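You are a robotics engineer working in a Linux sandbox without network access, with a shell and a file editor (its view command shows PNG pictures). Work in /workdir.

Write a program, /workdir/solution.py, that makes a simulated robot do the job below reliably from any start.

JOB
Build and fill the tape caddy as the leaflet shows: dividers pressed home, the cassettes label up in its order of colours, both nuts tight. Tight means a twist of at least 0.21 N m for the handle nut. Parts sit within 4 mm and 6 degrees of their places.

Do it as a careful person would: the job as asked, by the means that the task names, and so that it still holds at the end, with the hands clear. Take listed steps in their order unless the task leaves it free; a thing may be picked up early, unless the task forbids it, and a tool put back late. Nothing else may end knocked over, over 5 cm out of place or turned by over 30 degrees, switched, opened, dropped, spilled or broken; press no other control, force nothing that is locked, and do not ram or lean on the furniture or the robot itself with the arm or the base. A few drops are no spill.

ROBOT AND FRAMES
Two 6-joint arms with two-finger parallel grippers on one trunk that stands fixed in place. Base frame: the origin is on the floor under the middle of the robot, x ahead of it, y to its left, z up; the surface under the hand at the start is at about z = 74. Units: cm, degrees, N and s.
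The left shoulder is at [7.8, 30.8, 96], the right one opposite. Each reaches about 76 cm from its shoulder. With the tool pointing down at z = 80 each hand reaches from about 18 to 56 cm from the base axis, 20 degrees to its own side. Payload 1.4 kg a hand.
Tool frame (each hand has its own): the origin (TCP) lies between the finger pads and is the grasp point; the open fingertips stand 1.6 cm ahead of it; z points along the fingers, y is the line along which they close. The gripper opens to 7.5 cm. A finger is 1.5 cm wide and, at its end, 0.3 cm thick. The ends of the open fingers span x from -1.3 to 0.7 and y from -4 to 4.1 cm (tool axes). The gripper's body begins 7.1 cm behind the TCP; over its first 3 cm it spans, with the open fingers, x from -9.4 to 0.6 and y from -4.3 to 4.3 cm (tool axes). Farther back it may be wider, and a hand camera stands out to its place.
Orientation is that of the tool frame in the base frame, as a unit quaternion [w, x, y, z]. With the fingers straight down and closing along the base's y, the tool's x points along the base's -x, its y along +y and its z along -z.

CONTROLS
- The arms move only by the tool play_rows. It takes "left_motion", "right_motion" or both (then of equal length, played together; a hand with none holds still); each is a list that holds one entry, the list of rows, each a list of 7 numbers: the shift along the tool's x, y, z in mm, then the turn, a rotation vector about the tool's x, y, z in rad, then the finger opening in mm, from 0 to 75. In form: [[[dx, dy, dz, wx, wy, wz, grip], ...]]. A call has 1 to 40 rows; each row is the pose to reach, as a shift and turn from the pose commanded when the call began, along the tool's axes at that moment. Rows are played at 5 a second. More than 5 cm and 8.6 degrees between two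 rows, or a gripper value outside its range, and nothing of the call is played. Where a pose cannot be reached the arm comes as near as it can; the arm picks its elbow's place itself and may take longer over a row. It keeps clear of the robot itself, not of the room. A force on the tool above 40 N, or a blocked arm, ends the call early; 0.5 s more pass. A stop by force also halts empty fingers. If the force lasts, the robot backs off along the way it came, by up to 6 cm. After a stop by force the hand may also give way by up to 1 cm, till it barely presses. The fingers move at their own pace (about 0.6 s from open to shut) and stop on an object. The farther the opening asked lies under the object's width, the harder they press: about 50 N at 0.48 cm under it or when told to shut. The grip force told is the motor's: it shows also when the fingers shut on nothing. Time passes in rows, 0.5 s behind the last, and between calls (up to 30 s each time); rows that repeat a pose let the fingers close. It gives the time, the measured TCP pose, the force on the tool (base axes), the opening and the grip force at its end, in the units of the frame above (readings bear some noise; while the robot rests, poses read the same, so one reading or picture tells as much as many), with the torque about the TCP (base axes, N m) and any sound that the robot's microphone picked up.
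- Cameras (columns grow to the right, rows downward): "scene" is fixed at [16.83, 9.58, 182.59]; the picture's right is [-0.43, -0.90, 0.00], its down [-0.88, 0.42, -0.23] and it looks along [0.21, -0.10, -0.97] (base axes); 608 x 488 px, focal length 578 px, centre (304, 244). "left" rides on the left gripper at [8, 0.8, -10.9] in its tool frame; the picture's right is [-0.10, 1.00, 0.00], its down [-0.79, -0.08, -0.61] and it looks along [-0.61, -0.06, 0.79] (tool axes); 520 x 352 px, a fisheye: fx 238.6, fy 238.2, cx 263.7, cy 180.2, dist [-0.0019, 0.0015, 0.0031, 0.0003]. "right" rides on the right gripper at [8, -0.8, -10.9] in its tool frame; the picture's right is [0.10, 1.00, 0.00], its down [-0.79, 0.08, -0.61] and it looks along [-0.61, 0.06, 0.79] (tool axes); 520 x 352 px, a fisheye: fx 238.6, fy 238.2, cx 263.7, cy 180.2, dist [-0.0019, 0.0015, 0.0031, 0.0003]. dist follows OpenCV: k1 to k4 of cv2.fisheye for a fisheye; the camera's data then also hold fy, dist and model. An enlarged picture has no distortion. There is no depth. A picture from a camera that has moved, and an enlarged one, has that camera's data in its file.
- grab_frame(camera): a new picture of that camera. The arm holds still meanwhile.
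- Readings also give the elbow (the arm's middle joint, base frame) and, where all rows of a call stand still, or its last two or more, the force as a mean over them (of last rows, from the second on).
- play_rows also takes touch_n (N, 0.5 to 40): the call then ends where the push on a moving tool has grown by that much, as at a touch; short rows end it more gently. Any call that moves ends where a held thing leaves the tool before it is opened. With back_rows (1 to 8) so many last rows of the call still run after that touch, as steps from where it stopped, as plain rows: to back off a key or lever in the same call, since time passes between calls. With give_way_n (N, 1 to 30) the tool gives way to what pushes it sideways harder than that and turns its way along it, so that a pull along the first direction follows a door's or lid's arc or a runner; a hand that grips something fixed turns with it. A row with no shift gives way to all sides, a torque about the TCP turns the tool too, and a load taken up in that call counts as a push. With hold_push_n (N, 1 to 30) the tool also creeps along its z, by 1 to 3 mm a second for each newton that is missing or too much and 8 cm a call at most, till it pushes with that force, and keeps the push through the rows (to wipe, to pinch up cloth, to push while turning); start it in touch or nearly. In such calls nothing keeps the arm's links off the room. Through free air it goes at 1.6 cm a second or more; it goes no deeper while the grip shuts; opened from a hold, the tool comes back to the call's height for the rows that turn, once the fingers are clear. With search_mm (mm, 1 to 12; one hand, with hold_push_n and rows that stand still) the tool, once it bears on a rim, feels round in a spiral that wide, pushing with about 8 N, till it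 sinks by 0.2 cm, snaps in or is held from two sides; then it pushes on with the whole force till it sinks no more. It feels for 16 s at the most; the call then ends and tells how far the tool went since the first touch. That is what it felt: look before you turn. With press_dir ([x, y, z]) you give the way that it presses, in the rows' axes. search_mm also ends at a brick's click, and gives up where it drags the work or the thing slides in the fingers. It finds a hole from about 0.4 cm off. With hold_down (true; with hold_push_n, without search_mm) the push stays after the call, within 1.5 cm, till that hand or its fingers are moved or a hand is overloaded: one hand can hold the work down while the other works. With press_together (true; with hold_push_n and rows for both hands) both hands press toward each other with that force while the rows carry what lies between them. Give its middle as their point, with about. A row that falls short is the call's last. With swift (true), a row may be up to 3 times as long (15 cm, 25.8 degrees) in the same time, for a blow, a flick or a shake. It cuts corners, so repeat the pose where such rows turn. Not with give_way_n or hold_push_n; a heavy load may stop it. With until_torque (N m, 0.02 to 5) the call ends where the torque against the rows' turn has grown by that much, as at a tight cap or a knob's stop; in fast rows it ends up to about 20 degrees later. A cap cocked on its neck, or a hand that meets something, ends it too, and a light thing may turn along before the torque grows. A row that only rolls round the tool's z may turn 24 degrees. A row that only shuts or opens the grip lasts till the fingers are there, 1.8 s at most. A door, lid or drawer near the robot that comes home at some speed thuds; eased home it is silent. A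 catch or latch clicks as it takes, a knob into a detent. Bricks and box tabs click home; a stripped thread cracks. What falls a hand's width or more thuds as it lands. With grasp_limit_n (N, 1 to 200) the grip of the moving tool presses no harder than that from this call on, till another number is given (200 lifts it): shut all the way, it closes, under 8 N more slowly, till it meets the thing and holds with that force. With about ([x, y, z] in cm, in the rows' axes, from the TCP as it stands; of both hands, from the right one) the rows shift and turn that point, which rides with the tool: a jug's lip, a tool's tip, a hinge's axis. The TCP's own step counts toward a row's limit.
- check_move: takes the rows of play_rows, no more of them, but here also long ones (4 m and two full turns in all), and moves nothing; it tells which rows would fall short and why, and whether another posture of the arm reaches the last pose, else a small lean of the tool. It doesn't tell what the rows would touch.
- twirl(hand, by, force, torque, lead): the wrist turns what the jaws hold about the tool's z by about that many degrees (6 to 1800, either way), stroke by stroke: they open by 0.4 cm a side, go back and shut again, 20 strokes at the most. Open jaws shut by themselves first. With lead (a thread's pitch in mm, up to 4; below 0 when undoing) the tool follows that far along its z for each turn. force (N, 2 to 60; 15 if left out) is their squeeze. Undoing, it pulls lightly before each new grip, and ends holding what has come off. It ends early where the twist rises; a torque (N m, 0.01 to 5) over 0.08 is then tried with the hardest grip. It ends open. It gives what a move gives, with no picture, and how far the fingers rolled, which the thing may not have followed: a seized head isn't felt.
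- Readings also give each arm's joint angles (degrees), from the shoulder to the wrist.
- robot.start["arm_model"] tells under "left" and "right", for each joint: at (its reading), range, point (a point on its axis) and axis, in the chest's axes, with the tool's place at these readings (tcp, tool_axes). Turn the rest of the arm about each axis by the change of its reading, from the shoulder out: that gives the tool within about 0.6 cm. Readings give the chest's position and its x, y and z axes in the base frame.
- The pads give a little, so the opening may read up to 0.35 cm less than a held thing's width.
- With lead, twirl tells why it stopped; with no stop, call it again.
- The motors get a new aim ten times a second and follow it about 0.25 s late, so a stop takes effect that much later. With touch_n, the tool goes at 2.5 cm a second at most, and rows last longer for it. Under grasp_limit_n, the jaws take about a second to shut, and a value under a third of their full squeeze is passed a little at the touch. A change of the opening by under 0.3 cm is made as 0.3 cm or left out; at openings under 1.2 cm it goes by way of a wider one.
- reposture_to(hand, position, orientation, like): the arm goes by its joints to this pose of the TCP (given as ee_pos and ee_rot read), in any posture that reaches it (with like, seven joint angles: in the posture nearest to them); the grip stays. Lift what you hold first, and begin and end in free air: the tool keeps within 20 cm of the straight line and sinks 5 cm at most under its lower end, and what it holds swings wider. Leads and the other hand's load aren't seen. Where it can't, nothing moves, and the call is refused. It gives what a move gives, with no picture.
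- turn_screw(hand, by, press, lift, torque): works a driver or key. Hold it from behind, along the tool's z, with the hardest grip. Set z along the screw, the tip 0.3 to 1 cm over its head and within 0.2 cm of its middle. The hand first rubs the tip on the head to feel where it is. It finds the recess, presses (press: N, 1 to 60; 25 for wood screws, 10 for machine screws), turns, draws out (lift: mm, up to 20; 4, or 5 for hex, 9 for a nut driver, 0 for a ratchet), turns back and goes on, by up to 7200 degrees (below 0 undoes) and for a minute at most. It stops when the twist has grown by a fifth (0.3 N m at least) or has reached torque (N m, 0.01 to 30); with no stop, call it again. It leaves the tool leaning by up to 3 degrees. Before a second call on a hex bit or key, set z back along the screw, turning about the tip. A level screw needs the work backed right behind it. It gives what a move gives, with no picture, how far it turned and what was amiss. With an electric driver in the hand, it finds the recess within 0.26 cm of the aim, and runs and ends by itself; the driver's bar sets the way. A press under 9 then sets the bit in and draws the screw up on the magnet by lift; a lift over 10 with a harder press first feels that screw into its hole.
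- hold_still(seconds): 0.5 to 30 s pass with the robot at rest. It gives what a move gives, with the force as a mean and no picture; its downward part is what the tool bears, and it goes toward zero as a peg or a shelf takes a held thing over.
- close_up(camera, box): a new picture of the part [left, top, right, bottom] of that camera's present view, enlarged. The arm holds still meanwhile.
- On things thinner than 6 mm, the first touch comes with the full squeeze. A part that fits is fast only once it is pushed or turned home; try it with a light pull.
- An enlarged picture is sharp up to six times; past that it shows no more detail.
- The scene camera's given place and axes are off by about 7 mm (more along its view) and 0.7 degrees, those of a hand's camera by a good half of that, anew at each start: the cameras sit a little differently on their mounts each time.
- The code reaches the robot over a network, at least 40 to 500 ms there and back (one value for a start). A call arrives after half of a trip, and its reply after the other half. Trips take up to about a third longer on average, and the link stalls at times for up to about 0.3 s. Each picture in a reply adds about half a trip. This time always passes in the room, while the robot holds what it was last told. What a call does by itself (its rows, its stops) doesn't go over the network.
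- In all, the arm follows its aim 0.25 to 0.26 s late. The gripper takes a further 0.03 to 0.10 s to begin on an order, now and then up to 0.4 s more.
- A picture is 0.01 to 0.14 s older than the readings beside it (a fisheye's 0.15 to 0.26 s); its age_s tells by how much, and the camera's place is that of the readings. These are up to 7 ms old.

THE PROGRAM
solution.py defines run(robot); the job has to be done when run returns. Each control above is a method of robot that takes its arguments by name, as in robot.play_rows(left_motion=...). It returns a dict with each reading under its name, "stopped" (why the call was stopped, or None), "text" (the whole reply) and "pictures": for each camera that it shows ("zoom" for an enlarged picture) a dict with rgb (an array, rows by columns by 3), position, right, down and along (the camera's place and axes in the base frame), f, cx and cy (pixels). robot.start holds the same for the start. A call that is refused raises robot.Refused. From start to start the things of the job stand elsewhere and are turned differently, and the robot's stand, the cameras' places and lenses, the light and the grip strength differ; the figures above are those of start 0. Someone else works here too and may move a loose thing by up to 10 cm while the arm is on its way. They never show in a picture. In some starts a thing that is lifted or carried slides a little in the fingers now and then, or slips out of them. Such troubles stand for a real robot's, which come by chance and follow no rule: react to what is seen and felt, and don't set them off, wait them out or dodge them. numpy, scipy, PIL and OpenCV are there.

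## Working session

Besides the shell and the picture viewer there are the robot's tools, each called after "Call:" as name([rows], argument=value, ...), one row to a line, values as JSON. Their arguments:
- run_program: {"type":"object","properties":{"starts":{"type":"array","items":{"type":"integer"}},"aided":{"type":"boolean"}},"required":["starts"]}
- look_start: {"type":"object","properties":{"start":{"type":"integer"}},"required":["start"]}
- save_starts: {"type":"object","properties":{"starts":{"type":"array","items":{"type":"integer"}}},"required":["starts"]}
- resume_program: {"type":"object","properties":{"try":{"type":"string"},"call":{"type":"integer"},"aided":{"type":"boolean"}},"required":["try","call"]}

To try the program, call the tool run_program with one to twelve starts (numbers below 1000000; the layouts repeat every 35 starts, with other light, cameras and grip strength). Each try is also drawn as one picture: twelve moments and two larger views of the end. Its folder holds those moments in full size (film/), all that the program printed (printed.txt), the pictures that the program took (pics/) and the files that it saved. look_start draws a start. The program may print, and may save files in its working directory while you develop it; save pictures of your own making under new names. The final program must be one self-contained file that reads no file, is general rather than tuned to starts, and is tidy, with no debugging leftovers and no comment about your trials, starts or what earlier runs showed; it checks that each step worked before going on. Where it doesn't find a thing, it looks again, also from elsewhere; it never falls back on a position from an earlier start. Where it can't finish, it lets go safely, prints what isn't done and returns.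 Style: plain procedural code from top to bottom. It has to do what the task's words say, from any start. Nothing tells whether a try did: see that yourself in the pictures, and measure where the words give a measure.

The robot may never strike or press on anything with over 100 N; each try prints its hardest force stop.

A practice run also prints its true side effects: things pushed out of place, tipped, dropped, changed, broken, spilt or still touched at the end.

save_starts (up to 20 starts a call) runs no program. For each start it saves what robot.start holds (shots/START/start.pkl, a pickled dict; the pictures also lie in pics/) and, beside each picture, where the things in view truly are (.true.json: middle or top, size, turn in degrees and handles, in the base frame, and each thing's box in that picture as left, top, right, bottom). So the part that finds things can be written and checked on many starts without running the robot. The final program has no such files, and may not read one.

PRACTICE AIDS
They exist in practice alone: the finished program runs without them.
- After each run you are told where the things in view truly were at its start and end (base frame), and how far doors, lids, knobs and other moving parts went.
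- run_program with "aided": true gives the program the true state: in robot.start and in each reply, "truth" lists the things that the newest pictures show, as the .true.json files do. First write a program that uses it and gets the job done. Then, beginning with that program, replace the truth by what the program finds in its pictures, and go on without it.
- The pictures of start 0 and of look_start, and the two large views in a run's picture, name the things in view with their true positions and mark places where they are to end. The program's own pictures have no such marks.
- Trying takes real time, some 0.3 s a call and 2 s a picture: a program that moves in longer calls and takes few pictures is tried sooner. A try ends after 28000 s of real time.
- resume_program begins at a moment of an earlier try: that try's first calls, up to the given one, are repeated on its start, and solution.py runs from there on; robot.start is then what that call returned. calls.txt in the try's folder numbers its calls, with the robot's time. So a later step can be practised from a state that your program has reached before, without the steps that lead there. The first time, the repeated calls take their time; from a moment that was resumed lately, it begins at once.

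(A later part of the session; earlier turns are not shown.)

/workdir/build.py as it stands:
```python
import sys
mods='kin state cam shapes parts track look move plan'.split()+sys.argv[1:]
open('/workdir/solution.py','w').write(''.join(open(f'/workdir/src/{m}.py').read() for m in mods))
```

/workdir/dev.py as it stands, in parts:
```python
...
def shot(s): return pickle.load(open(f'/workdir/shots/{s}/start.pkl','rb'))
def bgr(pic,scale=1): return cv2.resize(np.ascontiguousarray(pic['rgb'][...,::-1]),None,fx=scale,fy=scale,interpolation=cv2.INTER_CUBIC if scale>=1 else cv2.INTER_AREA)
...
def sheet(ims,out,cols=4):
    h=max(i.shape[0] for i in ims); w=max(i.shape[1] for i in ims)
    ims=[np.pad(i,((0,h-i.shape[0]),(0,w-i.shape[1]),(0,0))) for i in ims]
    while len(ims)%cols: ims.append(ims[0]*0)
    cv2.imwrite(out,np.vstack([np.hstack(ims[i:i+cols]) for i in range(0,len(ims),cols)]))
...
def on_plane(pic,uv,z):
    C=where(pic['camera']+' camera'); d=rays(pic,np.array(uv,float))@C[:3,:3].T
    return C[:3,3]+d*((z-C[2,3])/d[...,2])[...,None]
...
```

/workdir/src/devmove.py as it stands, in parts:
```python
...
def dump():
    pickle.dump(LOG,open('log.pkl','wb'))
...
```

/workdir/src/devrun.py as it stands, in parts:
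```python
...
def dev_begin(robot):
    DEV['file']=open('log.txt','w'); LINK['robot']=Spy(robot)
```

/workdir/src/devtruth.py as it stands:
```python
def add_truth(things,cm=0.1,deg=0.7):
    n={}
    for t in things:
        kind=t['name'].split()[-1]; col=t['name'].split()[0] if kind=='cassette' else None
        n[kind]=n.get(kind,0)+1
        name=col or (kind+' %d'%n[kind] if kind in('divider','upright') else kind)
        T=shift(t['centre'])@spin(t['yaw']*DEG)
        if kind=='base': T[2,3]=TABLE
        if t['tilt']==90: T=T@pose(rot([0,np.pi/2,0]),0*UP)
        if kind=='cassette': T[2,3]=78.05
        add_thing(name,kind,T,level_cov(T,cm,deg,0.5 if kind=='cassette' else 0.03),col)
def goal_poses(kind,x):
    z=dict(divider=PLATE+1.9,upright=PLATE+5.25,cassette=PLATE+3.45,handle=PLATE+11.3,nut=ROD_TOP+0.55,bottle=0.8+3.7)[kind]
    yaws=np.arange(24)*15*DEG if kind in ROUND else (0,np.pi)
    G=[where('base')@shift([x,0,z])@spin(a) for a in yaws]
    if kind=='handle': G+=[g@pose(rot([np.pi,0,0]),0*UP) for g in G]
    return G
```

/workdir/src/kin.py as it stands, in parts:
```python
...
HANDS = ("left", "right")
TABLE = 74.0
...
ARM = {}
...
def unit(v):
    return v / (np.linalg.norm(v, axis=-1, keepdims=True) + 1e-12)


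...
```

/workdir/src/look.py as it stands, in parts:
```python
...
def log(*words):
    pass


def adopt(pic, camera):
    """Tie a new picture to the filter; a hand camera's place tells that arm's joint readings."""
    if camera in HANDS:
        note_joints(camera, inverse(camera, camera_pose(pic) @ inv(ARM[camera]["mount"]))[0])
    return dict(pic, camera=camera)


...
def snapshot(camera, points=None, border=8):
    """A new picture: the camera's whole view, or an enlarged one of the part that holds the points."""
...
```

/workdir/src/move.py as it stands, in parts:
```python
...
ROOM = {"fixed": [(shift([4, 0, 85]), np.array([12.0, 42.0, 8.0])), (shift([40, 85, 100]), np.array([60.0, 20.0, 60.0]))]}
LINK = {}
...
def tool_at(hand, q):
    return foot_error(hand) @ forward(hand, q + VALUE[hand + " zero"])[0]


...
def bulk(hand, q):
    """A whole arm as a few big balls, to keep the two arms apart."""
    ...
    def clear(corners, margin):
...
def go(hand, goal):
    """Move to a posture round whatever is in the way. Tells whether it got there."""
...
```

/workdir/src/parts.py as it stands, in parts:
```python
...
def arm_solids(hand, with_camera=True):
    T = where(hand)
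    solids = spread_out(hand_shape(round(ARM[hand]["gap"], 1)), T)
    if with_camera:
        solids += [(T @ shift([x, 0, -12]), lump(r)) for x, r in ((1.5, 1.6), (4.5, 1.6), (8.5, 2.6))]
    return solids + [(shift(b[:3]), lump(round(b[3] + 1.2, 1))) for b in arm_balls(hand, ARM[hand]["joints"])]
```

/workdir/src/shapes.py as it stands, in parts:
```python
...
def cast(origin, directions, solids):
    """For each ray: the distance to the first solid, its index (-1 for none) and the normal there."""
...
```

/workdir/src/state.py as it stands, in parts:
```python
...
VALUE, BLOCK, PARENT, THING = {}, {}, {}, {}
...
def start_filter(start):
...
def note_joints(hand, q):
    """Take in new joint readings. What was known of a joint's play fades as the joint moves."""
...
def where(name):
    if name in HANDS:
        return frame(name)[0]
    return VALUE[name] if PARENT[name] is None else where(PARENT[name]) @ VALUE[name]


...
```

View /workdir/start0/pics/000_scene.png

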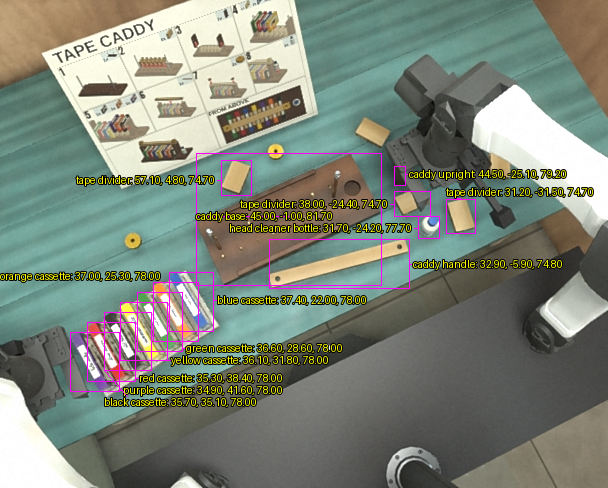

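```bash
cd /workdir; ls runs; cat runs/011_start0/log.txt; ls runs/011_start0; cat shots/0/pics/000_scene.true.json | head -c 3000
```

```text
002_start0
003_start0
004_start0
005_start5
007_start0
008_start0
009_start0
010_start0
011_start0
[25 62s 4] close_up ODD {'5.49 times; it has an f, cx and cy of its own': ''}
[25 62s 4] see right divider 3 share 0.97 n 150 surprise 3.0 [-0.08  0.11 -0.14 -0.09  0.04  0.47]
[25 62s 4] holes divider 3 1 0.551 [1.03 0.99]
[25 62s 4] True
[25 62s 12] plan 4.06 [('right', np.int64(4273), array([ 43.5, -48. ,  75.9]), array([0., 0., 1.]), np.False_), ('right', np.int64(2792), array([45.01, -0.31, 77.9 ]), array([-0., -0.,  1.]), np.True_)]
[27 78s 20] go True
[28 78s 21] close_up ODD {'4.37 times; it has an f, cx and cy of its own': ''}
[28 78s 21] see right divider 3 share 1.00 n 90 surprise 2.1 [-0.03 -0.07  0.09 -0.24 -0.11  0.04]
[29 80s 21] settled 0 [-0.44  0.46 -0.25  0.05  0.27  0.18]
[30 82s 22] play_rows ODD {'stopped': "stopped in row 4 (right hand): the force on the tool changed by as much as was asked; the commanded pose now lies on the row's line, as far along as the tool got", 'stopped in row 4 (right hand)': "the force on the tool changed by as much as was asked; the commanded pose now lies on the row's line, as far along as the tool got"}
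[30 82s 22] down pos [ 30.84 -32.41  76.69] F [ 0.1 -1.4  0.6] M [-0.2  -0.11 -0.04] gap 7.5 grip 0
[30 82s 22] [-1.31  1.16  8.24  0.71 -0.6   0.19]
[31 82s 23] close_up ODD {'4.22 times; it has an f, cx and cy of its own': ''}
[31 82s 23] see right divider 3 share 1.00 n 100 surprise 5.8 [-0.04 -0.01 -0.08 -0.28  0.04 -0.06]
[32 84s 25] shut pos [ 30.94 -32.52  76.63] F [ 0.05 -0.97  0.96] M [-0.04 -0.09 -0.03] gap 5.94 grip 27.5
[32 84s 25] rel y 0.0129 axis [-0.01  1.    0.01]
[33 86s 26] lifted pos [ 31.03 -32.55  79.28] F [-0.5  0.3 -0.9] M [0.01 0.02 0.01] gap 5.94 grip 27.7
[34 86s 27] close_up ODD {'4.21 times; it has an f, cx and cy of its own': ''}
[34 86s 27] see right divider 3 share 1.00 n 73 surprise 0.2 [ 0.   -0.01 -0.02 -0.19 -0.2  -0.05]
[35 92s 33] go True
[36 94s 34] above pos [ 42.57 -46.33  77.36] F [-0.8  0.5  1.7] M [0.   0.04 0.01] gap 5.94 grip 27.6
[37 96s 36] play_rows ODD {'stopped': "stopped in row 6 (right hand): the force on the tool changed by as much as was asked; the commanded pose now lies on the row's line, as far along as the tool got", 'stopped in row 6 (right hand)': "the force on the tool changed by as much as was asked; the commanded pose now lies on the row's line, as far along as the tool got"}
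[37 96s 36] touch pos [ 42.85 -46.64  77.04] F [-0.2  0.6  1.6] M [-0.04  0.06 -0.02] gap 5.94 grip 27.5
[37 96s 36] part z err 0.0888
[38 97s 37] open pos [ 42.78 -46.58  76.96] F [-0.44  0.04 -0.16] M [-0.03 -0.02  0.01] gap 7.5 grip 0
[40 99s 39] close_up ODD {'3.63 times; it has an f, cx and cy of its own': ''}
[40 99s 39] see right divider 3 share 0.90 n 127 surprise 0.8 [ 0.08  0.08  0.08 -0.02 -0.18 -0.41]
[40 99s 39] plan 1.41 [('right', np.int64(2792), array([45.01, -0.31, 77.9 ]), array([-0., -0.,  1.]), np.True_)]
[42 106s 43] go True
[43 106s 43] close_up ODD {'3.80 times; it has an f, cx and cy of its own': ''}
[43 106s 43] see right divider 3 share 1.00 n 141 surprise 3.2 [ 0.11  0.03  0.02  0.4  -0.03 -0.69]
[44 108s 44] settled 0 [0.21 0.71 0.65 0.11 0.4  0.15]
[45 109s 45] down pos [ 43.78 -48.38  77.38] F [0.1 0.6 0.3] M [ 0.02  0.   -0.01] gap 2.95 grip 0
[45 109s 45] [ 1.33  0.15 -0.03 -0.23 -0.16  0.1 ]
[46 109s 46] close_up ODD {'3.76 times; it has an f, cx and cy of its own': ''}
[46 109s 46] see right divider 3 share 0.91 n 116 surprise 3.6 [-0.01  0.06  0.03  0.2  -0.15  0.11]
[47 112s 47] shut pos [ 43.68 -48.39  77.26] F [-0.23  0.27  0.32] M [ 0.    0.01 -0.06] gap 1.34 grip 29.2
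[47 112s 47] rel y 0.0317 axis [-0.  1. -0.]
[48 114s 49] lifted pos [ 43.61 -48.36  80.52] F [ 0.   0.4 -1.1] M [ 0.   -0.01 -0.01] gap 1.34 grip 29.5
[49 114s 50] close_up ODD {'3.76 times; it has an f, cx and cy of its own': ''}
[49 114s 50] see right divider 3 share 0.95 n 66 surprise 1.5 [-0.02  0.11  0.    0.64 -0.14 -0.13]
[50 121s 59] go True
[53 130s 69] observer True
[54 130s 70] close_up ODD {'2.15 times; it has an f, cx and cy of its own': ''}
[54 130s 70] see right base share 0.72 n 197 surprise 2.1 [-0.05 -0.13 -0.06 -0.17 -0.04  0.16]
[54 130s 70] see right divider 3 share 0.95 n 39 surprise 0.2 [-0.    0.    0.   -0.09 -0.01 -0.02]
[55 130s 71] close_up ODD {'3.62 times; it has an f, cx and cy of its own': ''}
[55 130s 71] see left base share 0.77 n 284 surprise 5.8 [ 0.21 -0.22 -0.12 -0.33 -0.09 -0.26]
[55 130s 71] see left divider 3 share 0.76 n 38 surprise 4.4 [ 0.02 -0.04  0.05 -0.13 -0.01 -0.11]
[57 133s 74] settled 2 [-0.52  0.08 -0.53 -0.05  0.09 -0.16]
[58 133s 75] close_up ODD {'2.18 times; it has an f, cx and cy of its own': ''}
[58 133s 75] see right base share 0.66 n 185 surprise 0.6 [-0.01  0.01  0.02  0.02 -0.02  0.  ]
[58 133s 75] see right divider 3 share 0.95 n 40 surprise 0.6 [-0.    0.02 -0.02 -0.    0.01  0.03]
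[59 133s 76] close_up ODD {'3.64 times; it has an f, cx and cy of its own': ''}
[59 133s 76] see left base share 0.81 n 275 surprise 0.5 [ 0.01 -0.01 -0.   -0.01 -0.02 -0.05]
[59 133s 76] see left divider 3 share 0.83 n 36 surprise 1.1 [ 0.01 -0.01  0.02 -0.13 -0.05  0.02]
[59 133s 76] settled 0 [-0.33 -0.2  -0.51 -0.15  0.07 -0.12]
[59 133s 76] checkpoint 
[60 135s 77] h 1.1 pos [44.82 -0.26 80.47] F [-0.64 -0.62  0.26] M [0.   0.05 0.  ] gap 1.34 grip 29.1
[60 135s 77]    part [-0.49  0.18 12.43 -0.05 -0.06 -0.15]
[61 136s 79] h 0.8 pos [44.83 -0.27 80.12] F [ 0.03 -0.22  0.51] M [0.   0.   0.04] gap 1.34 grip 29.5
[61 136s 79]    part [-0.45  0.29  8.92 -0.05 -0.06 -0.15]
[62 138s 81] h 0.5 pos [44.8  -0.27 79.79] F [-2.32 -1.95  0.13] M [-0.01  0.04  0.  ] gap 1.34 grip 28.8
[62 138s 81]    part [-0.41 -0.01  5.6  -0.06 -0.07 -0.15]
[63 139s 82] h 0.2 pos [44.81 -0.32 79.4 ] F [-0.4  -0.48 -0.15] M [-0.01  0.    0.02] gap 1.34 grip 29.6
[63 139s 82]    part [ 0.12  0.12  1.7   0.05 -0.07 -0.14]
[64 141s 84] h 0.0 pos [44.81 -0.31 79.38] F [-0.18 -0.29  0.  ] M [-0.01 -0.01  0.03] gap 1.34 grip 29.7
[64 141s 84]    part [ 0.03  0.12  1.49  0.05 -0.07 -0.14]
[65 142s 86] h -0.2 pos [44.79 -0.31 79.27] F [0.79 0.7  4.75] M [-0.06 -0.01 -0.03] gap 1.34 grip 29.3
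[65 142s 86]    part [ 0.03 -0.08  0.39  0.05 -0.07 -0.14]
[66 143s 87] h -0.4 pos [44.79 -0.3  79.24] F [1.65 0.81 7.22] M [-0.04 -0.01  0.01] gap 1.34 grip 29.6
[66 143s 87]    part [-0.06 -0.08  0.09  0.05 -0.07 -0.14]
[67 145s 89] h -0.6 pos [44.8  -0.31 79.18] F [0.95 0.31 8.87] M [-0.01  0.01  0.  ] gap 1.34 grip 28.8
[67 145s 89]    part [ 0.04  0.02 -0.52  0.05 -0.07 -0.14]
[68 145s 90] close_up ODD {'3.64 times; it has an f, cx and cy of its own': ''}
[68 145s 90] see left base share 0.82 n 262 surprise 0.2 [-0.   -0.01 -0.01 -0.01 -0.01 -0.03]
[68 145s 90] see left divider 3 share 0.76 n 29 surprise 1.3 [-0.04  0.    0.11 -0.97 -0.74  0.03]
[68 145s 90]    part [-0.13  0.05  0.41 -0.92 -0.8  -0.11]
calls.txt
film
film.png
log.txt
o0025.jpg
o0028.jpg
o0031.jpg
o0034.jpg
o0040.jpg
o0043.jpg
o0046.jpg
o0049.jpg
o0054.jpg
o0055.jpg
o0058.jpg
o0059.jpg
o0068.jpg
pics
printed.txt
solution.py
state0059.pkl
{"time_s": 0.0, "things": [{"name": "caddy base", "centre": [45.0, -1.0, 81.7], "size": [33.2, 13.2, 15.4], "yaw": -90.0, "tilt": 0, "foot_top_z": [74.0, 89.4], "box": [196, 153, 381, 285]}, {"name": "caddy upright", "centre": [44.5, -25.1, 79.2], "size": [2.0, 5.6, 10.5], "yaw": -116.0, "tilt": 0, "foot_top_z": [74.0, 84.5], "box": [394, 166, 405, 185]}, {"name": "caddy upright", "centre": [44.5, -33.1, 79.2], "size": [2.0, 5.6, 10.5], "yaw": -112.0, "tilt": 0, "foot_top_z": [74.0, 84.5]}, {"name": "caddy handle", "centre": [32.9, -5.9, 74.8], "size": [27.0, 2.6, 1.6], "yaw": 80.0, "tilt": 0, "foot_top_z": [74.0, 75.6], "box": [269, 239, 409, 288]}, {"name": "head cleaner bottle", "centre": [31.7, -24.2, 77.7], "size": [3.0, 3.0, 7.4], "yaw": -170.0, "tilt": 0, "foot_top_z": [74.0, 81.4], "box": [418, 216, 439, 238]}, {"name": "green cassette", "centre": [36.6, 28.6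, 78.0], "size": [1.7, 10.9, 6.9], "yaw": -83.0, "tilt": 0, "foot_top_z": [74.6, 81.5], "box": [137, 292, 182, 351]}, {"name": "red cassette", "centre": [35.3, 38.4, 78.0], "size": [1.7, 10.9, 6.9], "yaw": -83.0, "tilt": 0, "foot_top_z": [74.6, 81.5], "box": [87, 322, 135, 381]}, {"name": "blue cassette", "centre": [37.4, 22.0, 78.0], "size": [1.7, 10.9, 6.9], "yaw": -83.0, "tilt": 0, "foot_top_z": [74.6, 81.5], "box": [169, 272, 213, 331]}, {"name": "yellow cassette", "centre": [36.1, 31.8, 78.0], "size": [1.7, 10.9, 6.9], "yaw": -83.0, "tilt": 0, "foot_top_z": [74.6, 81.5], "box": [120, 302, 167, 360]}, {"name": "purple cassette", "centre": [34.9, 41.6, 78.0], "size": [1.7, 10.9, 6.9], "yaw": -83.0, "tilt": 0, "foot_top_z": [74.6, 81.5], "box": [70, 332, 119, 391]}, {"name": "orange cassette", "centre": [37.0, 25.3, 78.0], "size": [1.7, 10.9, 6.9], "yaw": -83.0, "tilt": 0, "foot_top_z": [74.6, 81.5], "box": [153, 282, 198, 341]}, {"name": "black cassette", "centre": [35.7, 35.1, 78.0], "size": [1.7, 10.9, 6.9], "yaw": -83.0, "tilt": 0, "foot_top_z": [74.6, 81.5], "box": [104, 312, 151, 370]}, {"name": "tape divider", "centre": [38.0, -24.4, 74.7], "size": [1.4, 6.0, 3.8], "yaw": 0.0, "tilt": 90, "foot_top_z": [74.0, 75.4], "box": [394, 191, 430, 216]}, {"name": "tape divider", "centre": [54.5, -38.0, 74.7], "size": [1.4, 6.0, 3.8], "yaw": 166.0, "tilt": 90, "foot_top_z": [74.0, 75.4]}, {"name": "tape divider", "centre": [31.2, -31.5, 74.7], "size": [1.4, 6.0, 3.8], "yaw": -102.0, "tilt": 90, "foot_top_z": [74.0, 75.4], "box": [446, 199, 475, 233]}, {"name": "tape divider", "centre": [57.1, 4.8, 74.7], "size": [1.4, 6.0, 3.8], "yaw": 44.0, "tilt": 90, "foot_top_z": [74.0, 75.4], "box": [221, 160, 251, 195]}]}
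```

```bash
cd /workdir; cat > t16.py <<'E'
import os; os.environ['MORE']='move plan'
exec(open('dev.py').read())
for s in range(20):
    st=shot(s); start_filter(st); p=st['pictures']['scene']
    c=on_plane(dict(p,camera='scene'),[[0,0],[608,0],[608,488],[0,488]],74)[:,:2]
    print(s,np.round(p['position']),np.round(p['f']),p['rgb'].shape[:2],np.round(c).astype(int).tolist(), np.round(np.degrees(ARM['left']['joints'])),np.round(np.degrees(ARM['right']['joints'])))
print(np.degrees(ARM['left']['range']).T, ARM['left']['foot'],ARM['right']['foot'],{k:ARM['left'][k] for k in('out','height','upper','fore','drop','wrist','side')})
E
python t16.py; cat mont.py; python mont.py v/all.jpg 5 0.62 $(for s in $(seq 0 19); do echo shots/$s/pics/000_scene.png; done)
```

```text
0 [ 17.  10. 183.] 578.0 (488, 608) [[116, 34], [60, -83], [-23, -31], [23, 66]] [-25.   5. 103.  71.  90. -25.] [14. 10. 98. 72. 90. 14.]
1 [ -8. -73. 149.] 519.0 (488, 608) [[64, 234], [291, 31], [48, -77], [-17, -19]] [-14.   7. 102.  72.  90. -13.] [  7.   1. 107.  72.  90.   7.]
2 [ 32.  60. 169.] 535.0 (488, 608) [[163, -29], [7, -96], [-9, 32], [81, 71]] [-38.   4. 104.  71.  90. -37.] [33. 19. 85. 75. 90. 33.]
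3 [-29. -65. 182.] 670.0 (488, 608) [[92, 152], [215, -21], [40, -78], [-19, 5]] [32. 17. 83. 79. 90. 31.] [14. 10. 98. 72. 90. 13.]
4 [ 24. -28. 184.] 532.0 (488, 608) [[18, 97], [143, 8], [63, -73], [-31, -6]] [-24.   5. 103.  72.  90. -24.] [13.  9. 99. 72. 90. 13.]
5 [ 33.  -3. 182.] 517.0 (488, 608) [[90, 71], [106, -62], [2, -68], [-12, 53]] [31. 17. 81. 82. 90. 31.] [18. 16. 90. 74. 90. 18.]
6 [ 22. -34. 183.] 466.0 (488, 608) [[-12, 109], [154, 32], [73, -76], [-43, -22]] [-19.   6. 102.  72.  91. -19.] [ 9. 11. 96. 73. 90.  8.]
7 [-11. -65. 193.] 670.0 (488, 608) [[30, 115], [161, 3], [48, -77], [-31, -9]] [33. 19. 86. 75. 90. 32.] [28. 12. 84. 85. 90. 28.]
8 [ -3. -34. 171.] 503.0 (488, 608) [[68, 150], [194, -18], [40, -69], [-24, 17]] [-28.   5. 104.  71.  90. -28.] [17. 22. 82. 76. 90. 16.]
9 [-12.  47. 170.] 562.0 (488, 608) [[179, 13], [56, -136], [-26, -6], [36, 70]] [32. 17. 89. 74. 90. 31.] [17. 15. 92. 74. 90. 17.]
10 [ 23. -36. 181.] 457.0 (488, 608) [[17, 102], [158, -4], [62, -91], [-40, -15]] [-22.   6. 103.  72.  91. -22.] [25.  6. 91. 84. 90. 25.]
11 [ 32. -49. 166.] 445.0 (488, 608) [[-30, 153], [196, 84], [88, -58], [-18, -26]] [-37.   4.  99.  76.  90. -36.] [35. 23. 81. 76. 90. 35.]
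12 [ 13.  62. 160.] 466.0 (488, 608) [[205, -35], [5, -153], [-23, 25], [63, 76]] [30. 14. 93. 73. 90. 30.] [25.  6. 92. 81. 90. 25.]
13 [ -7. -64. 197.] 670.0 (488, 608) [[24, 126], [168, 19], [56, -72], [-31, -7]] [-24.   6. 104.  71.  91. -24.] [26.  7. 89. 84. 90. 25.]
14 [ 22.   6. 184.] 395.0 (488, 608) [[150, 50], [67, -123], [-53, -45], [16, 96]] [47. 24. 79. 77. 90. 47.] [  9.   4. 104.  72.  90.   9.]
15 [-10. -43. 167.] 522.0 (488, 608) [[57, 140], [183, -18], [35, -71], [-28, 7]] [-22.   6. 103.  71.  90. -21.] [26.  7. 88. 85. 90. 25.]
16 [  6. -52. 166.] 466.0 (488, 608) [[32, 144], [197, 0], [52, -81], [-29, -10]] [-23.   6. 103.  71.  91. -23.] [ 8. 15. 91. 73. 90.  7.]
17 [-12. -77. 183.] 670.0 (488, 608) [[42, 136], [189, 12], [53, -77], [-23, -13]] [32. 17. 84. 79. 90. 32.] [29. 13. 87. 80. 90. 29.]
18 [ 14. -51. 164.] 510.0 (488, 608) [[-4, 122], [163, 40], [63, -62], [-25, -19]] [18. 17. 89. 74. 90. 18.] [34. 21. 83. 75. 90. 34.]
19 [ -6. -76. 194.] 640.0 (488, 608) [[11, 129], [174, 24], [58, -79], [-35, -20]] [-27.   5.  94.  81.  90. -27.] [12. 17. 83. 80. 90. 12.]
[[-148.  -88.    2.  -88.    2. -118.]
 [ 173.  118.  175.   88.  178.  118.]] [ 5.98 30.01 91.91] [  5.98 -29.99  91.91] {'out': np.float64(1.9991248085099642), 'height': np.float64(96.0), 'upper': np.float64(26.39679904836948), 'fore': np.float64(25.225045094112318), 'drop': np.float64(7.39872467272472), 'wrist': array([ -4.398,   0.001, -16.628]), 'side': np.float64(-0.9999999999989999)}
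import sys
from PIL import Image
def mont(files,out,cols=2,scale=1.0):
    ims=[Image.open(f).convert('RGB') for f in files]
    ims=[i.resize((int(i.width*scale),int(i.height*scale)),Image.LANCZOS) for i in ims]
    w=max(i.width for i in ims);h=max(i.height for i in ims)
    rows=(len(ims)+cols-1)//cols
    m=Image.new('RGB',(w*cols,h*rows))
    for k,i in enumerate(ims): m.paste(i,((k%cols)*w,(k//cols)*h))
    m.save(out)
if __name__=='__main__':
    mont(sys.argv[4:],sys.argv[1],int(sys.argv[2]),float(sys.argv[3]))
```

View /workdir/v/all.jpg

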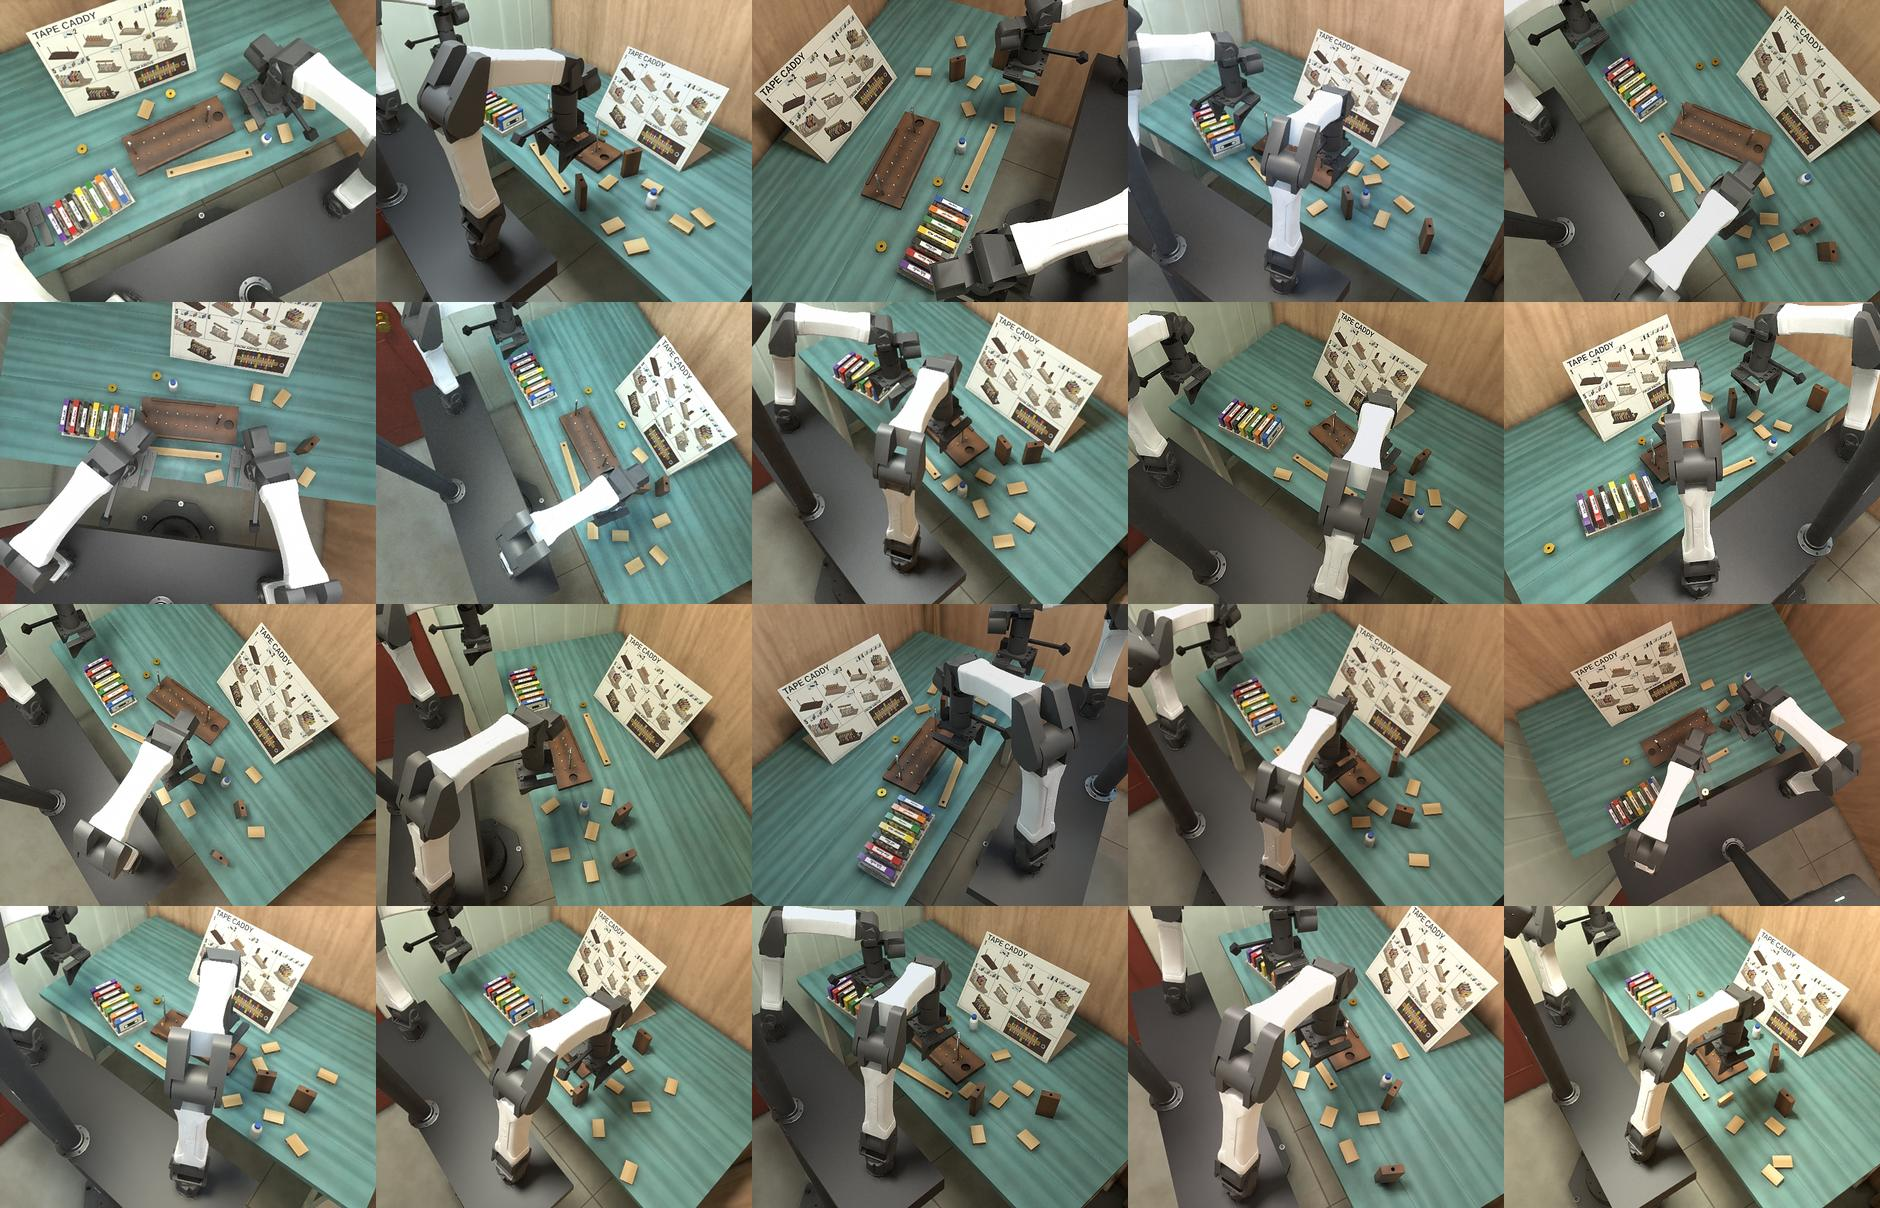

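```bash
cd /workdir; cat > t17.py <<'E'
import os; os.environ['MORE']='move plan'
exec(open('dev.py').read())
x,y=np.meshgrid(np.arange(24,70,2.),np.arange(-50,52,2.)); P=np.column_stack([x.ravel(),y.ravel(),x.ravel()*0+75])
cands=[np.radians([j1,a,b,c,90,r]) for j1 in (-90,-75,-60) for a,b,c in ((-10,95,65),(-25,120,70),(-10,118,72),(-30,110,80)) for r in (0,)]
res={h:[] for h in HANDS}
for s in range(20):
    st=shot(s); start_filter(st); C=where('scene camera')[:3,3]
    for h in HANDS:
        row=[]
        for q in cands:
            ARM[h]['joints']=q
            row.append(np.mean(cast(C,unit(P-C),arm_solids(h))[1]>=0))
        res[h].append(row)
for h in HANDS:
    for q,r in zip(cands,np.array(res[h]).T):
        b=bulk(h,q); print(h,np.degrees(q),'%.2f %.2f'%(r.mean(),r.max()),'ymax %.0f xmax %.0f zmin %.0f'%((np.abs(b[:,1])+b[:,3]).max(),(b[:,0]+b[:,3]).max(),(b[:,2]-b[:,3])[:-3].min()),tool_at(h,q)[:3,3].round())
E
python t17.py
```

```text
left [-90. -10.  95.  65.  90.   0.] 0.01 0.18 ymax 66 xmax 13 zmin 104 [  6.  60. 107.]
left [-90. -25. 120.  70.  90.   0.] 0.01 0.17 ymax 57 xmax 13 zmin 96 [ 6. 48. 99.]
left [-90. -10. 118.  72.  90.   0.] 0.01 0.13 ymax 61 xmax 13 zmin 93 [ 6. 48. 96.]
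left [-90. -30. 110.  80.  90.   0.] 0.01 0.22 ymax 54 xmax 13 zmin 102 [  6.  46. 105.]
left [-75. -10.  95.  65.  90.   0.] 0.01 0.23 ymax 66 xmax 21 zmin 104 [ 14.  59. 107.]
left [-75. -25. 120.  70.  90.   0.] 0.01 0.19 ymax 57 xmax 19 zmin 96 [11. 47. 99.]
left [-75. -10. 118.  72.  90.   0.] 0.01 0.17 ymax 60 xmax 19 zmin 93 [11. 48. 96.]
left [-75. -30. 110.  80.  90.   0.] 0.01 0.25 ymax 54 xmax 18 zmin 102 [ 10.  45. 105.]
left [-60. -10.  95.  65.  90.   0.] 0.02 0.28 ymax 63 xmax 29 zmin 104 [ 21.  56. 107.]
left [-60. -25. 120.  70.  90.   0.] 0.01 0.23 ymax 55 xmax 24 zmin 96 [15. 45. 99.]
left [-60. -10. 118.  72.  90.   0.] 0.01 0.22 ymax 58 xmax 25 zmin 93 [15. 46. 96.]
left [-60. -30. 110.  80.  90.   0.] 0.02 0.30 ymax 53 xmax 23 zmin 102 [ 14.  44. 105.]
right [-90. -10.  95.  65.  90.   0.] 0.08 0.82 ymax 66 xmax 13 zmin 104 [  6. -59. 107.]
right [-90. -25. 120.  70.  90.   0.] 0.05 0.41 ymax 57 xmax 13 zmin 96 [  6. -48.  99.]
right [-90. -10. 118.  72.  90.   0.] 0.04 0.38 ymax 61 xmax 13 zmin 93 [  6. -48.  96.]
right [-90. -30. 110.  80.  90.   0.] 0.06 0.48 ymax 54 xmax 13 zmin 102 [  6. -46. 105.]
right [-75. -10.  95.  65.  90.   0.] 0.11 0.87 ymax 66 xmax 21 zmin 104 [ 14. -58. 107.]
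right [-75. -25. 120.  70.  90.   0.] 0.07 0.63 ymax 57 xmax 19 zmin 96 [ 11. -47.  99.]
right [-75. -10. 118.  72.  90.   0.] 0.07 0.61 ymax 60 xmax 19 zmin 93 [ 11. -48.  96.]
right [-75. -30. 110.  80.  90.   0.] 0.09 0.64 ymax 54 xmax 18 zmin 102 [ 10. -45. 105.]
right [-60. -10.  95.  65.  90.   0.] 0.13 0.68 ymax 63 xmax 29 zmin 104 [ 21. -56. 107.]
right [-60. -25. 120.  70.  90.   0.] 0.10 0.73 ymax 55 xmax 24 zmin 96 [ 15. -45.  99.]
right [-60. -10. 118.  72.  90.   0.] 0.10 0.74 ymax 58 xmax 25 zmin 93 [ 15. -46.  96.]
right [-60. -30. 110.  80.  90.   0.] 0.11 0.65 ymax 53 xmax 23 zmin 102 [ 14. -44. 105.]
```

```bash
cd /workdir; cat > src/exp3.py <<'E'
def step_aside(hand):
    x, y = np.meshgrid(np.arange(26, 70, 3.0), np.arange(-50, 52, 3.0))
    P = np.column_stack([x.ravel(), y.ravel(), np.full(x.size, TABLE + 1)])
    eye, now, scored = where("scene camera")[:3, 3], ARM[hand]["joints"], []
    for swing in (-30, -50, -70, -90, -110, -125):
        q = np.radians([swing, -16, 114, 74, 90, 0])
        ARM[hand]["joints"] = q
        scored.append((np.mean(cast(eye, unit(P - eye), arm_solids(hand))[1] >= 0) - 0.0002 * swing, swing, q))
    ARM[hand]["joints"] = now
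    log(hand,[(round(a,2),b) for a,b,_ in scored])
    return any(go(hand, q) for _, _, q in sorted(scored))
def run(robot):
    dev_begin(robot); start_filter(robot.start); ROOM['lens']=robot.start['pictures']['scene']
    out=[]
    def save(pic): out.append(dict(pic=pic,joints={h:ARM[h]['joints'] for h in HANDS}))
    for hand in HANDS: log(step_aside(hand))
    save(snapshot('scene'))
    for r in (0,228):
        for c in (0,174,348):
            save(adopt(LINK['robot'].close_up(camera='scene',box=[c,r,c+260,r+260])['pictures']['zoom'],'scene'))
    for hand in HANDS:
        for j in (-20,30):
            go(hand,np.radians([j,-5,95,62,90,0])); save(snapshot(hand))
        go(hand,np.radians([-40,-16,114,74,90,0]))
    pickle.dump(dict(start=robot.start,pics=out),open('survey.pkl','wb'))
E
python build.py devrun exp3
```

```text
(no output)
```

Call:
run_program(starts=[0,1,2,3], aided=true)

```text
start 0: the program ran to its end; ended at 28 s after 19 calls; force stops 0; side effects: none; picture: runs/012_start0/film.png
truly, at the start (base frame, cm): caddy base middle [45.0, -1.0, 81.7], turned -90.0 degrees; caddy upright middle [44.5, -25.1, 79.2], turned -116.0 degrees; caddy upright middle [44.5, -33.1, 79.2], turned -112.0 degrees; caddy handle middle [32.9, -5.9, 74.8], turned 80.0 degrees; head cleaner bottle middle [31.7, -24.2, 77.7], turned -170.0 degrees; green cassette middle [36.6, 28.6, 78.0], turned -83.0 degrees; red cassette middle [35.3, 38.4, 78.0], turned -83.0 degrees; blue cassette middle [37.4, 22.0, 78.0], turned -83.0 degrees; yellow cassette middle [36.1, 31.8, 78.0], turned -83.0 degrees; purple cassette middle [34.9, 41.6, 78.0], turned -83.0 degrees; orange cassette middle [37.0, 25.3, 78.0], turned -83.0 degrees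; black cassette middle [35.7, 35.1, 78.0], turned -83.0 degrees; tape divider middle [38.0, -24.4, 74.7], turned 0.0 degrees; tape divider middle [54.5, -38.0, 74.7], turned 166.0 degrees; tape divider middle [31.2, -31.5, 74.7], turned -102.0 degrees; tape divider middle [57.1, 4.8, 74.7], turned 44.0 degrees
truly, at the end (base frame, cm): caddy base middle [45.0, -1.0, 81.7], turned -90.0 degrees; caddy upright middle [44.5, -25.1, 79.2], turned -116.0 degrees; caddy upright middle [44.5, -33.1, 79.2], turned -112.0 degrees; caddy handle middle [32.9, -5.9, 74.8], turned 80.0 degrees; head cleaner bottle middle [31.7, -24.2, 77.7], turned -170.0 degrees; green cassette middle [36.6, 28.6, 78.0], turned -83.0 degrees; red cassette middle [35.3, 38.4, 78.0], turned -83.0 degrees; blue cassette middle [37.4, 22.0, 78.0], turned -83.0 degrees; yellow cassette middle [36.1, 31.8, 78.0], turned -83.0 degrees; purple cassette middle [34.9, 41.6, 78.0], turned -83.0 degrees; orange cassette middle [37.0, 25.3, 78.0], turned -83.0 degrees; black cassette middle [35.7, 35.1, 78.0], turned -83.0 degrees; tape divider middle [38.0, -24.4, 74.7], turned 0.0 degrees; tape divider middle [54.5, -38.0, 74.7], turned 166.0 degrees; tape divider middle [31.2, -31.5, 74.7], turned -102.0 degrees; tape divider middle [57.1, 4.8, 74.7], turned 44.0 degrees

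start 1: the program ran to its end; ended at 30 s after 19 calls; force stops 0; side effects: none; picture: runs/012_start1/film.png
truly, at the start (base frame, cm): caddy base middle [57.0, -5.8, 81.7], turned -87.0 degrees; caddy upright middle [38.0, -28.2, 79.2], turned 154.0 degrees; caddy upright middle [59.1, -29.6, 79.2], turned 69.0 degrees; caddy handle middle [40.8, -9.4, 74.8], turned 77.0 degrees; head cleaner bottle middle [53.0, -42.7, 77.7], turned 93.0 degrees; green cassette middle [43.8, 23.8, 78.0], turned -86.0 degrees; red cassette middle [43.1, 33.7, 78.0], turned -86.0 degrees; blue cassette middle [44.3, 17.2, 78.0], turned -86.0 degrees; yellow cassette middle [43.6, 27.1, 78.0], turned -86.0 degrees; purple cassette middle [42.9, 37.0, 78.0], turned -86.0 degrees; orange cassette middle [44.1, 20.5, 78.0], turned -86.0 degrees; black cassette middle [43.4, 30.4, 78.0], turned -86.0 degrees; tape divider middle [38.7, -49.0, 74.7], turned 63.0 degrees; tape divider middle [59.6, -38.5, 74.7], turned 9.0 degrees; tape divider middle [39.0, -40.5, 74.7], turned -103.0 degrees; tape divider middle [50.5, -28.1, 74.7], turned 96.0 degrees
truly, at the end (base frame, cm): caddy base middle [57.0, -5.8, 81.7], turned -87.0 degrees; caddy upright middle [38.0, -28.2, 79.2], turned 154.0 degrees; caddy upright middle [59.1, -29.6, 79.2], turned 69.0 degrees; caddy handle middle [40.8, -9.4, 74.8], turned 77.0 degrees; head cleaner bottle middle [53.0, -42.7, 77.7], turned 93.0 degrees; green cassette middle [43.8, 23.8, 78.0], turned -86.0 degrees; red cassette middle [43.1, 33.7, 78.0], turned -86.0 degrees; blue cassette middle [44.3, 17.2, 78.0], turned -86.0 degrees; yellow cassette middle [43.6, 27.1, 78.0], turned -86.0 degrees; purple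 cassette middle [42.9, 37.0, 78.0], turned -86.0 degrees; orange cassette middle [44.1, 20.5, 78.0], turned -86.0 degrees; black cassette middle [43.4, 30.4, 78.0], turned -86.0 degrees; tape divider middle [38.7, -49.0, 74.7], turned 63.0 degrees; tape divider middle [59.6, -38.5, 74.7], turned 9.0 degrees; tape divider middle [39.0, -40.5, 74.7], turned -103.0 degrees; tape divider middle [50.5, -28.1, 74.7], turned 96.0 degrees

start 2: the program ran to its end; ended at 30 s after 19 calls; force stops 0; side effects: none; picture: runs/012_start2/film.png
truly, at the start (base frame, cm): caddy base middle [63.5, 17.1, 81.7], turned -87.0 degrees; caddy upright middle [47.7, -34.0, 79.2], turned 90.0 degrees; caddy upright middle [60.7, -21.9, 79.2], turned -44.0 degrees; caddy handle middle [40.6, 6.7, 74.8], turned -91.0 degrees; head cleaner bottle middle [47.3, 7.1, 77.7], turned 116.0 degrees; green cassette middle [42.0, 34.8, 78.0], turned -93.0 degrees; red cassette middle [42.5, 44.7, 78.0], turned -93.0 degrees; blue cassette middle [41.8, 28.2, 78.0], turned -93.0 degrees; yellow cassette middle [42.2, 38.1, 78.0], turned -93.0 degrees; purple cassette middle [42.6, 48.0, 78.0], turned -93.0 degrees; orange cassette middle [41.9, 31.5, 78.0], turned -93.0 degrees; black cassette middle [42.3, 41.4, 78.0], turned -93.0 degrees; tape divider middle [51.2, -9.7, 74.7], turned 41.0 degrees; tape divider middle [53.5, -22.2, 74.7], turned 171.0 degrees; tape divider middle [73.4, -19.2, 74.7], turned 111.0 degrees; tape divider middle [37.1, -13.2, 74.7], turned 17.0 degrees
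truly, at the end (base frame, cm): caddy base middle [63.5, 17.1, 81.7], turned -87.0 degrees; caddy upright middle [47.7, -34.0, 79.2], turned 90.0 degrees; caddy upright middle [60.7, -21.9, 79.2], turned -44.0 degrees; caddy handle middle [40.6, 6.7, 74.8], turned -91.0 degrees; head cleaner bottle middle [47.3, 7.1, 77.7], turned 116.0 degrees; green cassette middle [42.0, 34.8, 78.0], turned -93.0 degrees; red cassette middle [42.5, 44.7, 78.0], turned -93.0 degrees; blue cassette middle [41.8, 28.2, 78.0], turned -93.0 degrees; yellow cassette middle [42.2, 38.1, 78.0], turned -93.0 degrees; purple cassette middle [42.6, 48.0, 78.0], turned -93.0 degrees; orange cassette middle [41.9, 31.5, 78.0], turned -93.0 degrees; black cassette middle [42.3, 41.4, 78.0], turned -93.0 degrees; tape divider middle [51.2, -9.7, 74.7], turned 41.0 degrees; tape divider middle [53.5, -22.2, 74.7], turned 171.0 degrees; tape divider middle [73.4, -19.2, 74.7], turned 111.0 degrees; tape divider middle [37.1, -13.2, 74.7], turned 17.0 degrees

start 3: the program ran to its end; ended at 34 s after 19 calls; force stops 0; side effects: none; picture: runs/012_start3/film.png
truly, at the start (base frame, cm): caddy base middle [50.0, -1.0, 81.7], turned -90.0 degrees; caddy upright middle [40.1, -27.3, 79.2], turned 140.0 degrees; caddy upright middle [43.6, -52.3, 79.2], turned -58.0 degrees; caddy handle middle [35.1, 0.1, 74.8], turned 71.0 degrees; head cleaner bottle middle [46.2, -30.3, 77.7], turned 162.0 degrees; green cassette middle [40.5, 28.1, 78.0], turned -113.0 degrees; red cassette middle [44.4, 37.2, 78.0], turned -113.0 degrees; blue cassette middle [37.9, 22.1, 78.0], turned -113.0 degrees; yellow cassette middle [41.8, 31.2, 78.0], turned -113.0 degrees; purple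 cassette middle [45.7, 40.3, 78.0], turned -113.0 degrees; orange cassette middle [39.2, 25.1, 78.0], turned -113.0 degrees; black cassette middle [43.1, 34.2, 78.0], turned -113.0 degrees; tape divider middle [35.8, -19.0, 74.7], turned 74.0 degrees; tape divider middle [56.4, -27.3, 74.7], turned -132.0 degrees; tape divider middle [44.1, -38.0, 74.7], turned -79.0 degrees; tape divider middle [65.1, -25.4, 74.7], turned -16.0 degrees
truly, at the end (base frame, cm): caddy base middle [50.0, -1.0, 81.7], turned -90.0 degrees; caddy upright middle [40.1, -27.3, 79.2], turned 140.0 degrees; caddy upright middle [43.6, -52.3, 79.2], turned -58.0 degrees; caddy handle middle [35.1, 0.1, 74.8], turned 71.0 degrees; head cleaner bottle middle [46.2, -30.3, 77.7], turned 162.0 degrees; green cassette middle [40.5, 28.1, 78.0], turned -113.0 degrees; red cassette middle [44.4, 37.2, 78.0], turned -113.0 degrees; blue cassette middle [37.9, 22.1, 78.0], turned -113.0 degrees; yellow cassette middle [41.8, 31.2, 78.0], turned -113.0 degrees; purple cassette middle [45.7, 40.3, 78.0], turned -113.0 degrees; orange cassette middle [39.2, 25.1, 78.0], turned -113.0 degrees; black cassette middle [43.1, 34.2, 78.0], turned -113.0 degrees; tape divider middle [35.8, -19.0, 74.7], turned 74.0 degrees; tape divider middle [56.4, -27.3, 74.7], turned -132.0 degrees; tape divider middle [44.1, -38.0, 74.7], turned -79.0 degrees; tape divider middle [65.1, -25.4, 74.7], turned -16.0 degrees
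```

```bash
cd /workdir; ls -la --time-style=full-iso runs/01[2-9]*/survey.pkl; cat runs/013*/log.txt
```

```text
-rw-r--r-- 1 agent agent 10428234 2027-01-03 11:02:57.213261082 +0000 runs/012_start0/survey.pkl
-rw-r--r-- 1 agent agent 10428232 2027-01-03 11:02:58.129261120 +0000 runs/012_start1/survey.pkl
-rw-r--r-- 1 agent agent 10428224 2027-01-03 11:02:58.309261128 +0000 runs/012_start2/survey.pkl
-rw-r--r-- 1 agent agent 10428228 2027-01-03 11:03:00.293261212 +0000 runs/012_start3/survey.pklcat: 'runs/013*/log.txt': No such file or directory
```

```bash
cd /workdir; cat >> dev.py <<'E'
def survey(s,run='012'):
    d=pickle.load(open(f'/workdir/runs/{run}_start{s}/survey.pkl','rb')); THING.clear(); start_filter(d['start']); return d['pics']
def enter(l):
    for h in HANDS: note_joints(h,l['joints'][h])
    return l['pic']
E
cat > t18.py <<'E'
exec(open('dev.py').read())
ims=[]
for s in (1,3):
    L=survey(s); print([l['pic']['rgb'].shape for l in L])
    ims+=[bgr(L[k]['pic'],0.9) for k in (0,5,8,10)]
sheet(ims,'v/a.jpg',4)
E
python t18.py; cat runs/012_start1/log.txt | grep -v ODD
```

```text
[(488, 608, 3), (488, 608, 3), (488, 608, 3), (488, 608, 3), (488, 608, 3), (488, 608, 3), (488, 608, 3), (352, 520, 3), (352, 520, 3), (352, 520, 3), (352, 520, 3)]
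[(488, 608, 3), (488, 608, 3), (488, 608, 3), (488, 608, 3), (488, 608, 3), (488, 608, 3), (488, 608, 3), (352, 520, 3), (352, 520, 3), (352, 520, 3), (352, 520, 3)]
[0 0s 0] left [(np.float64(0.01), -30), (np.float64(0.01), -50), (np.float64(0.01), -70), (np.float64(0.02), -90), (np.float64(0.02), -110), (np.float64(0.02), -125)]
[1 2s 2] True
[1 2s 2] right [(np.float64(0.59), -30), (np.float64(0.73), -50), (np.float64(0.75), -70), (np.float64(0.44), -90), (np.float64(0.17), -110), (np.float64(0.17), -125)]
[2 8s 5] True
```

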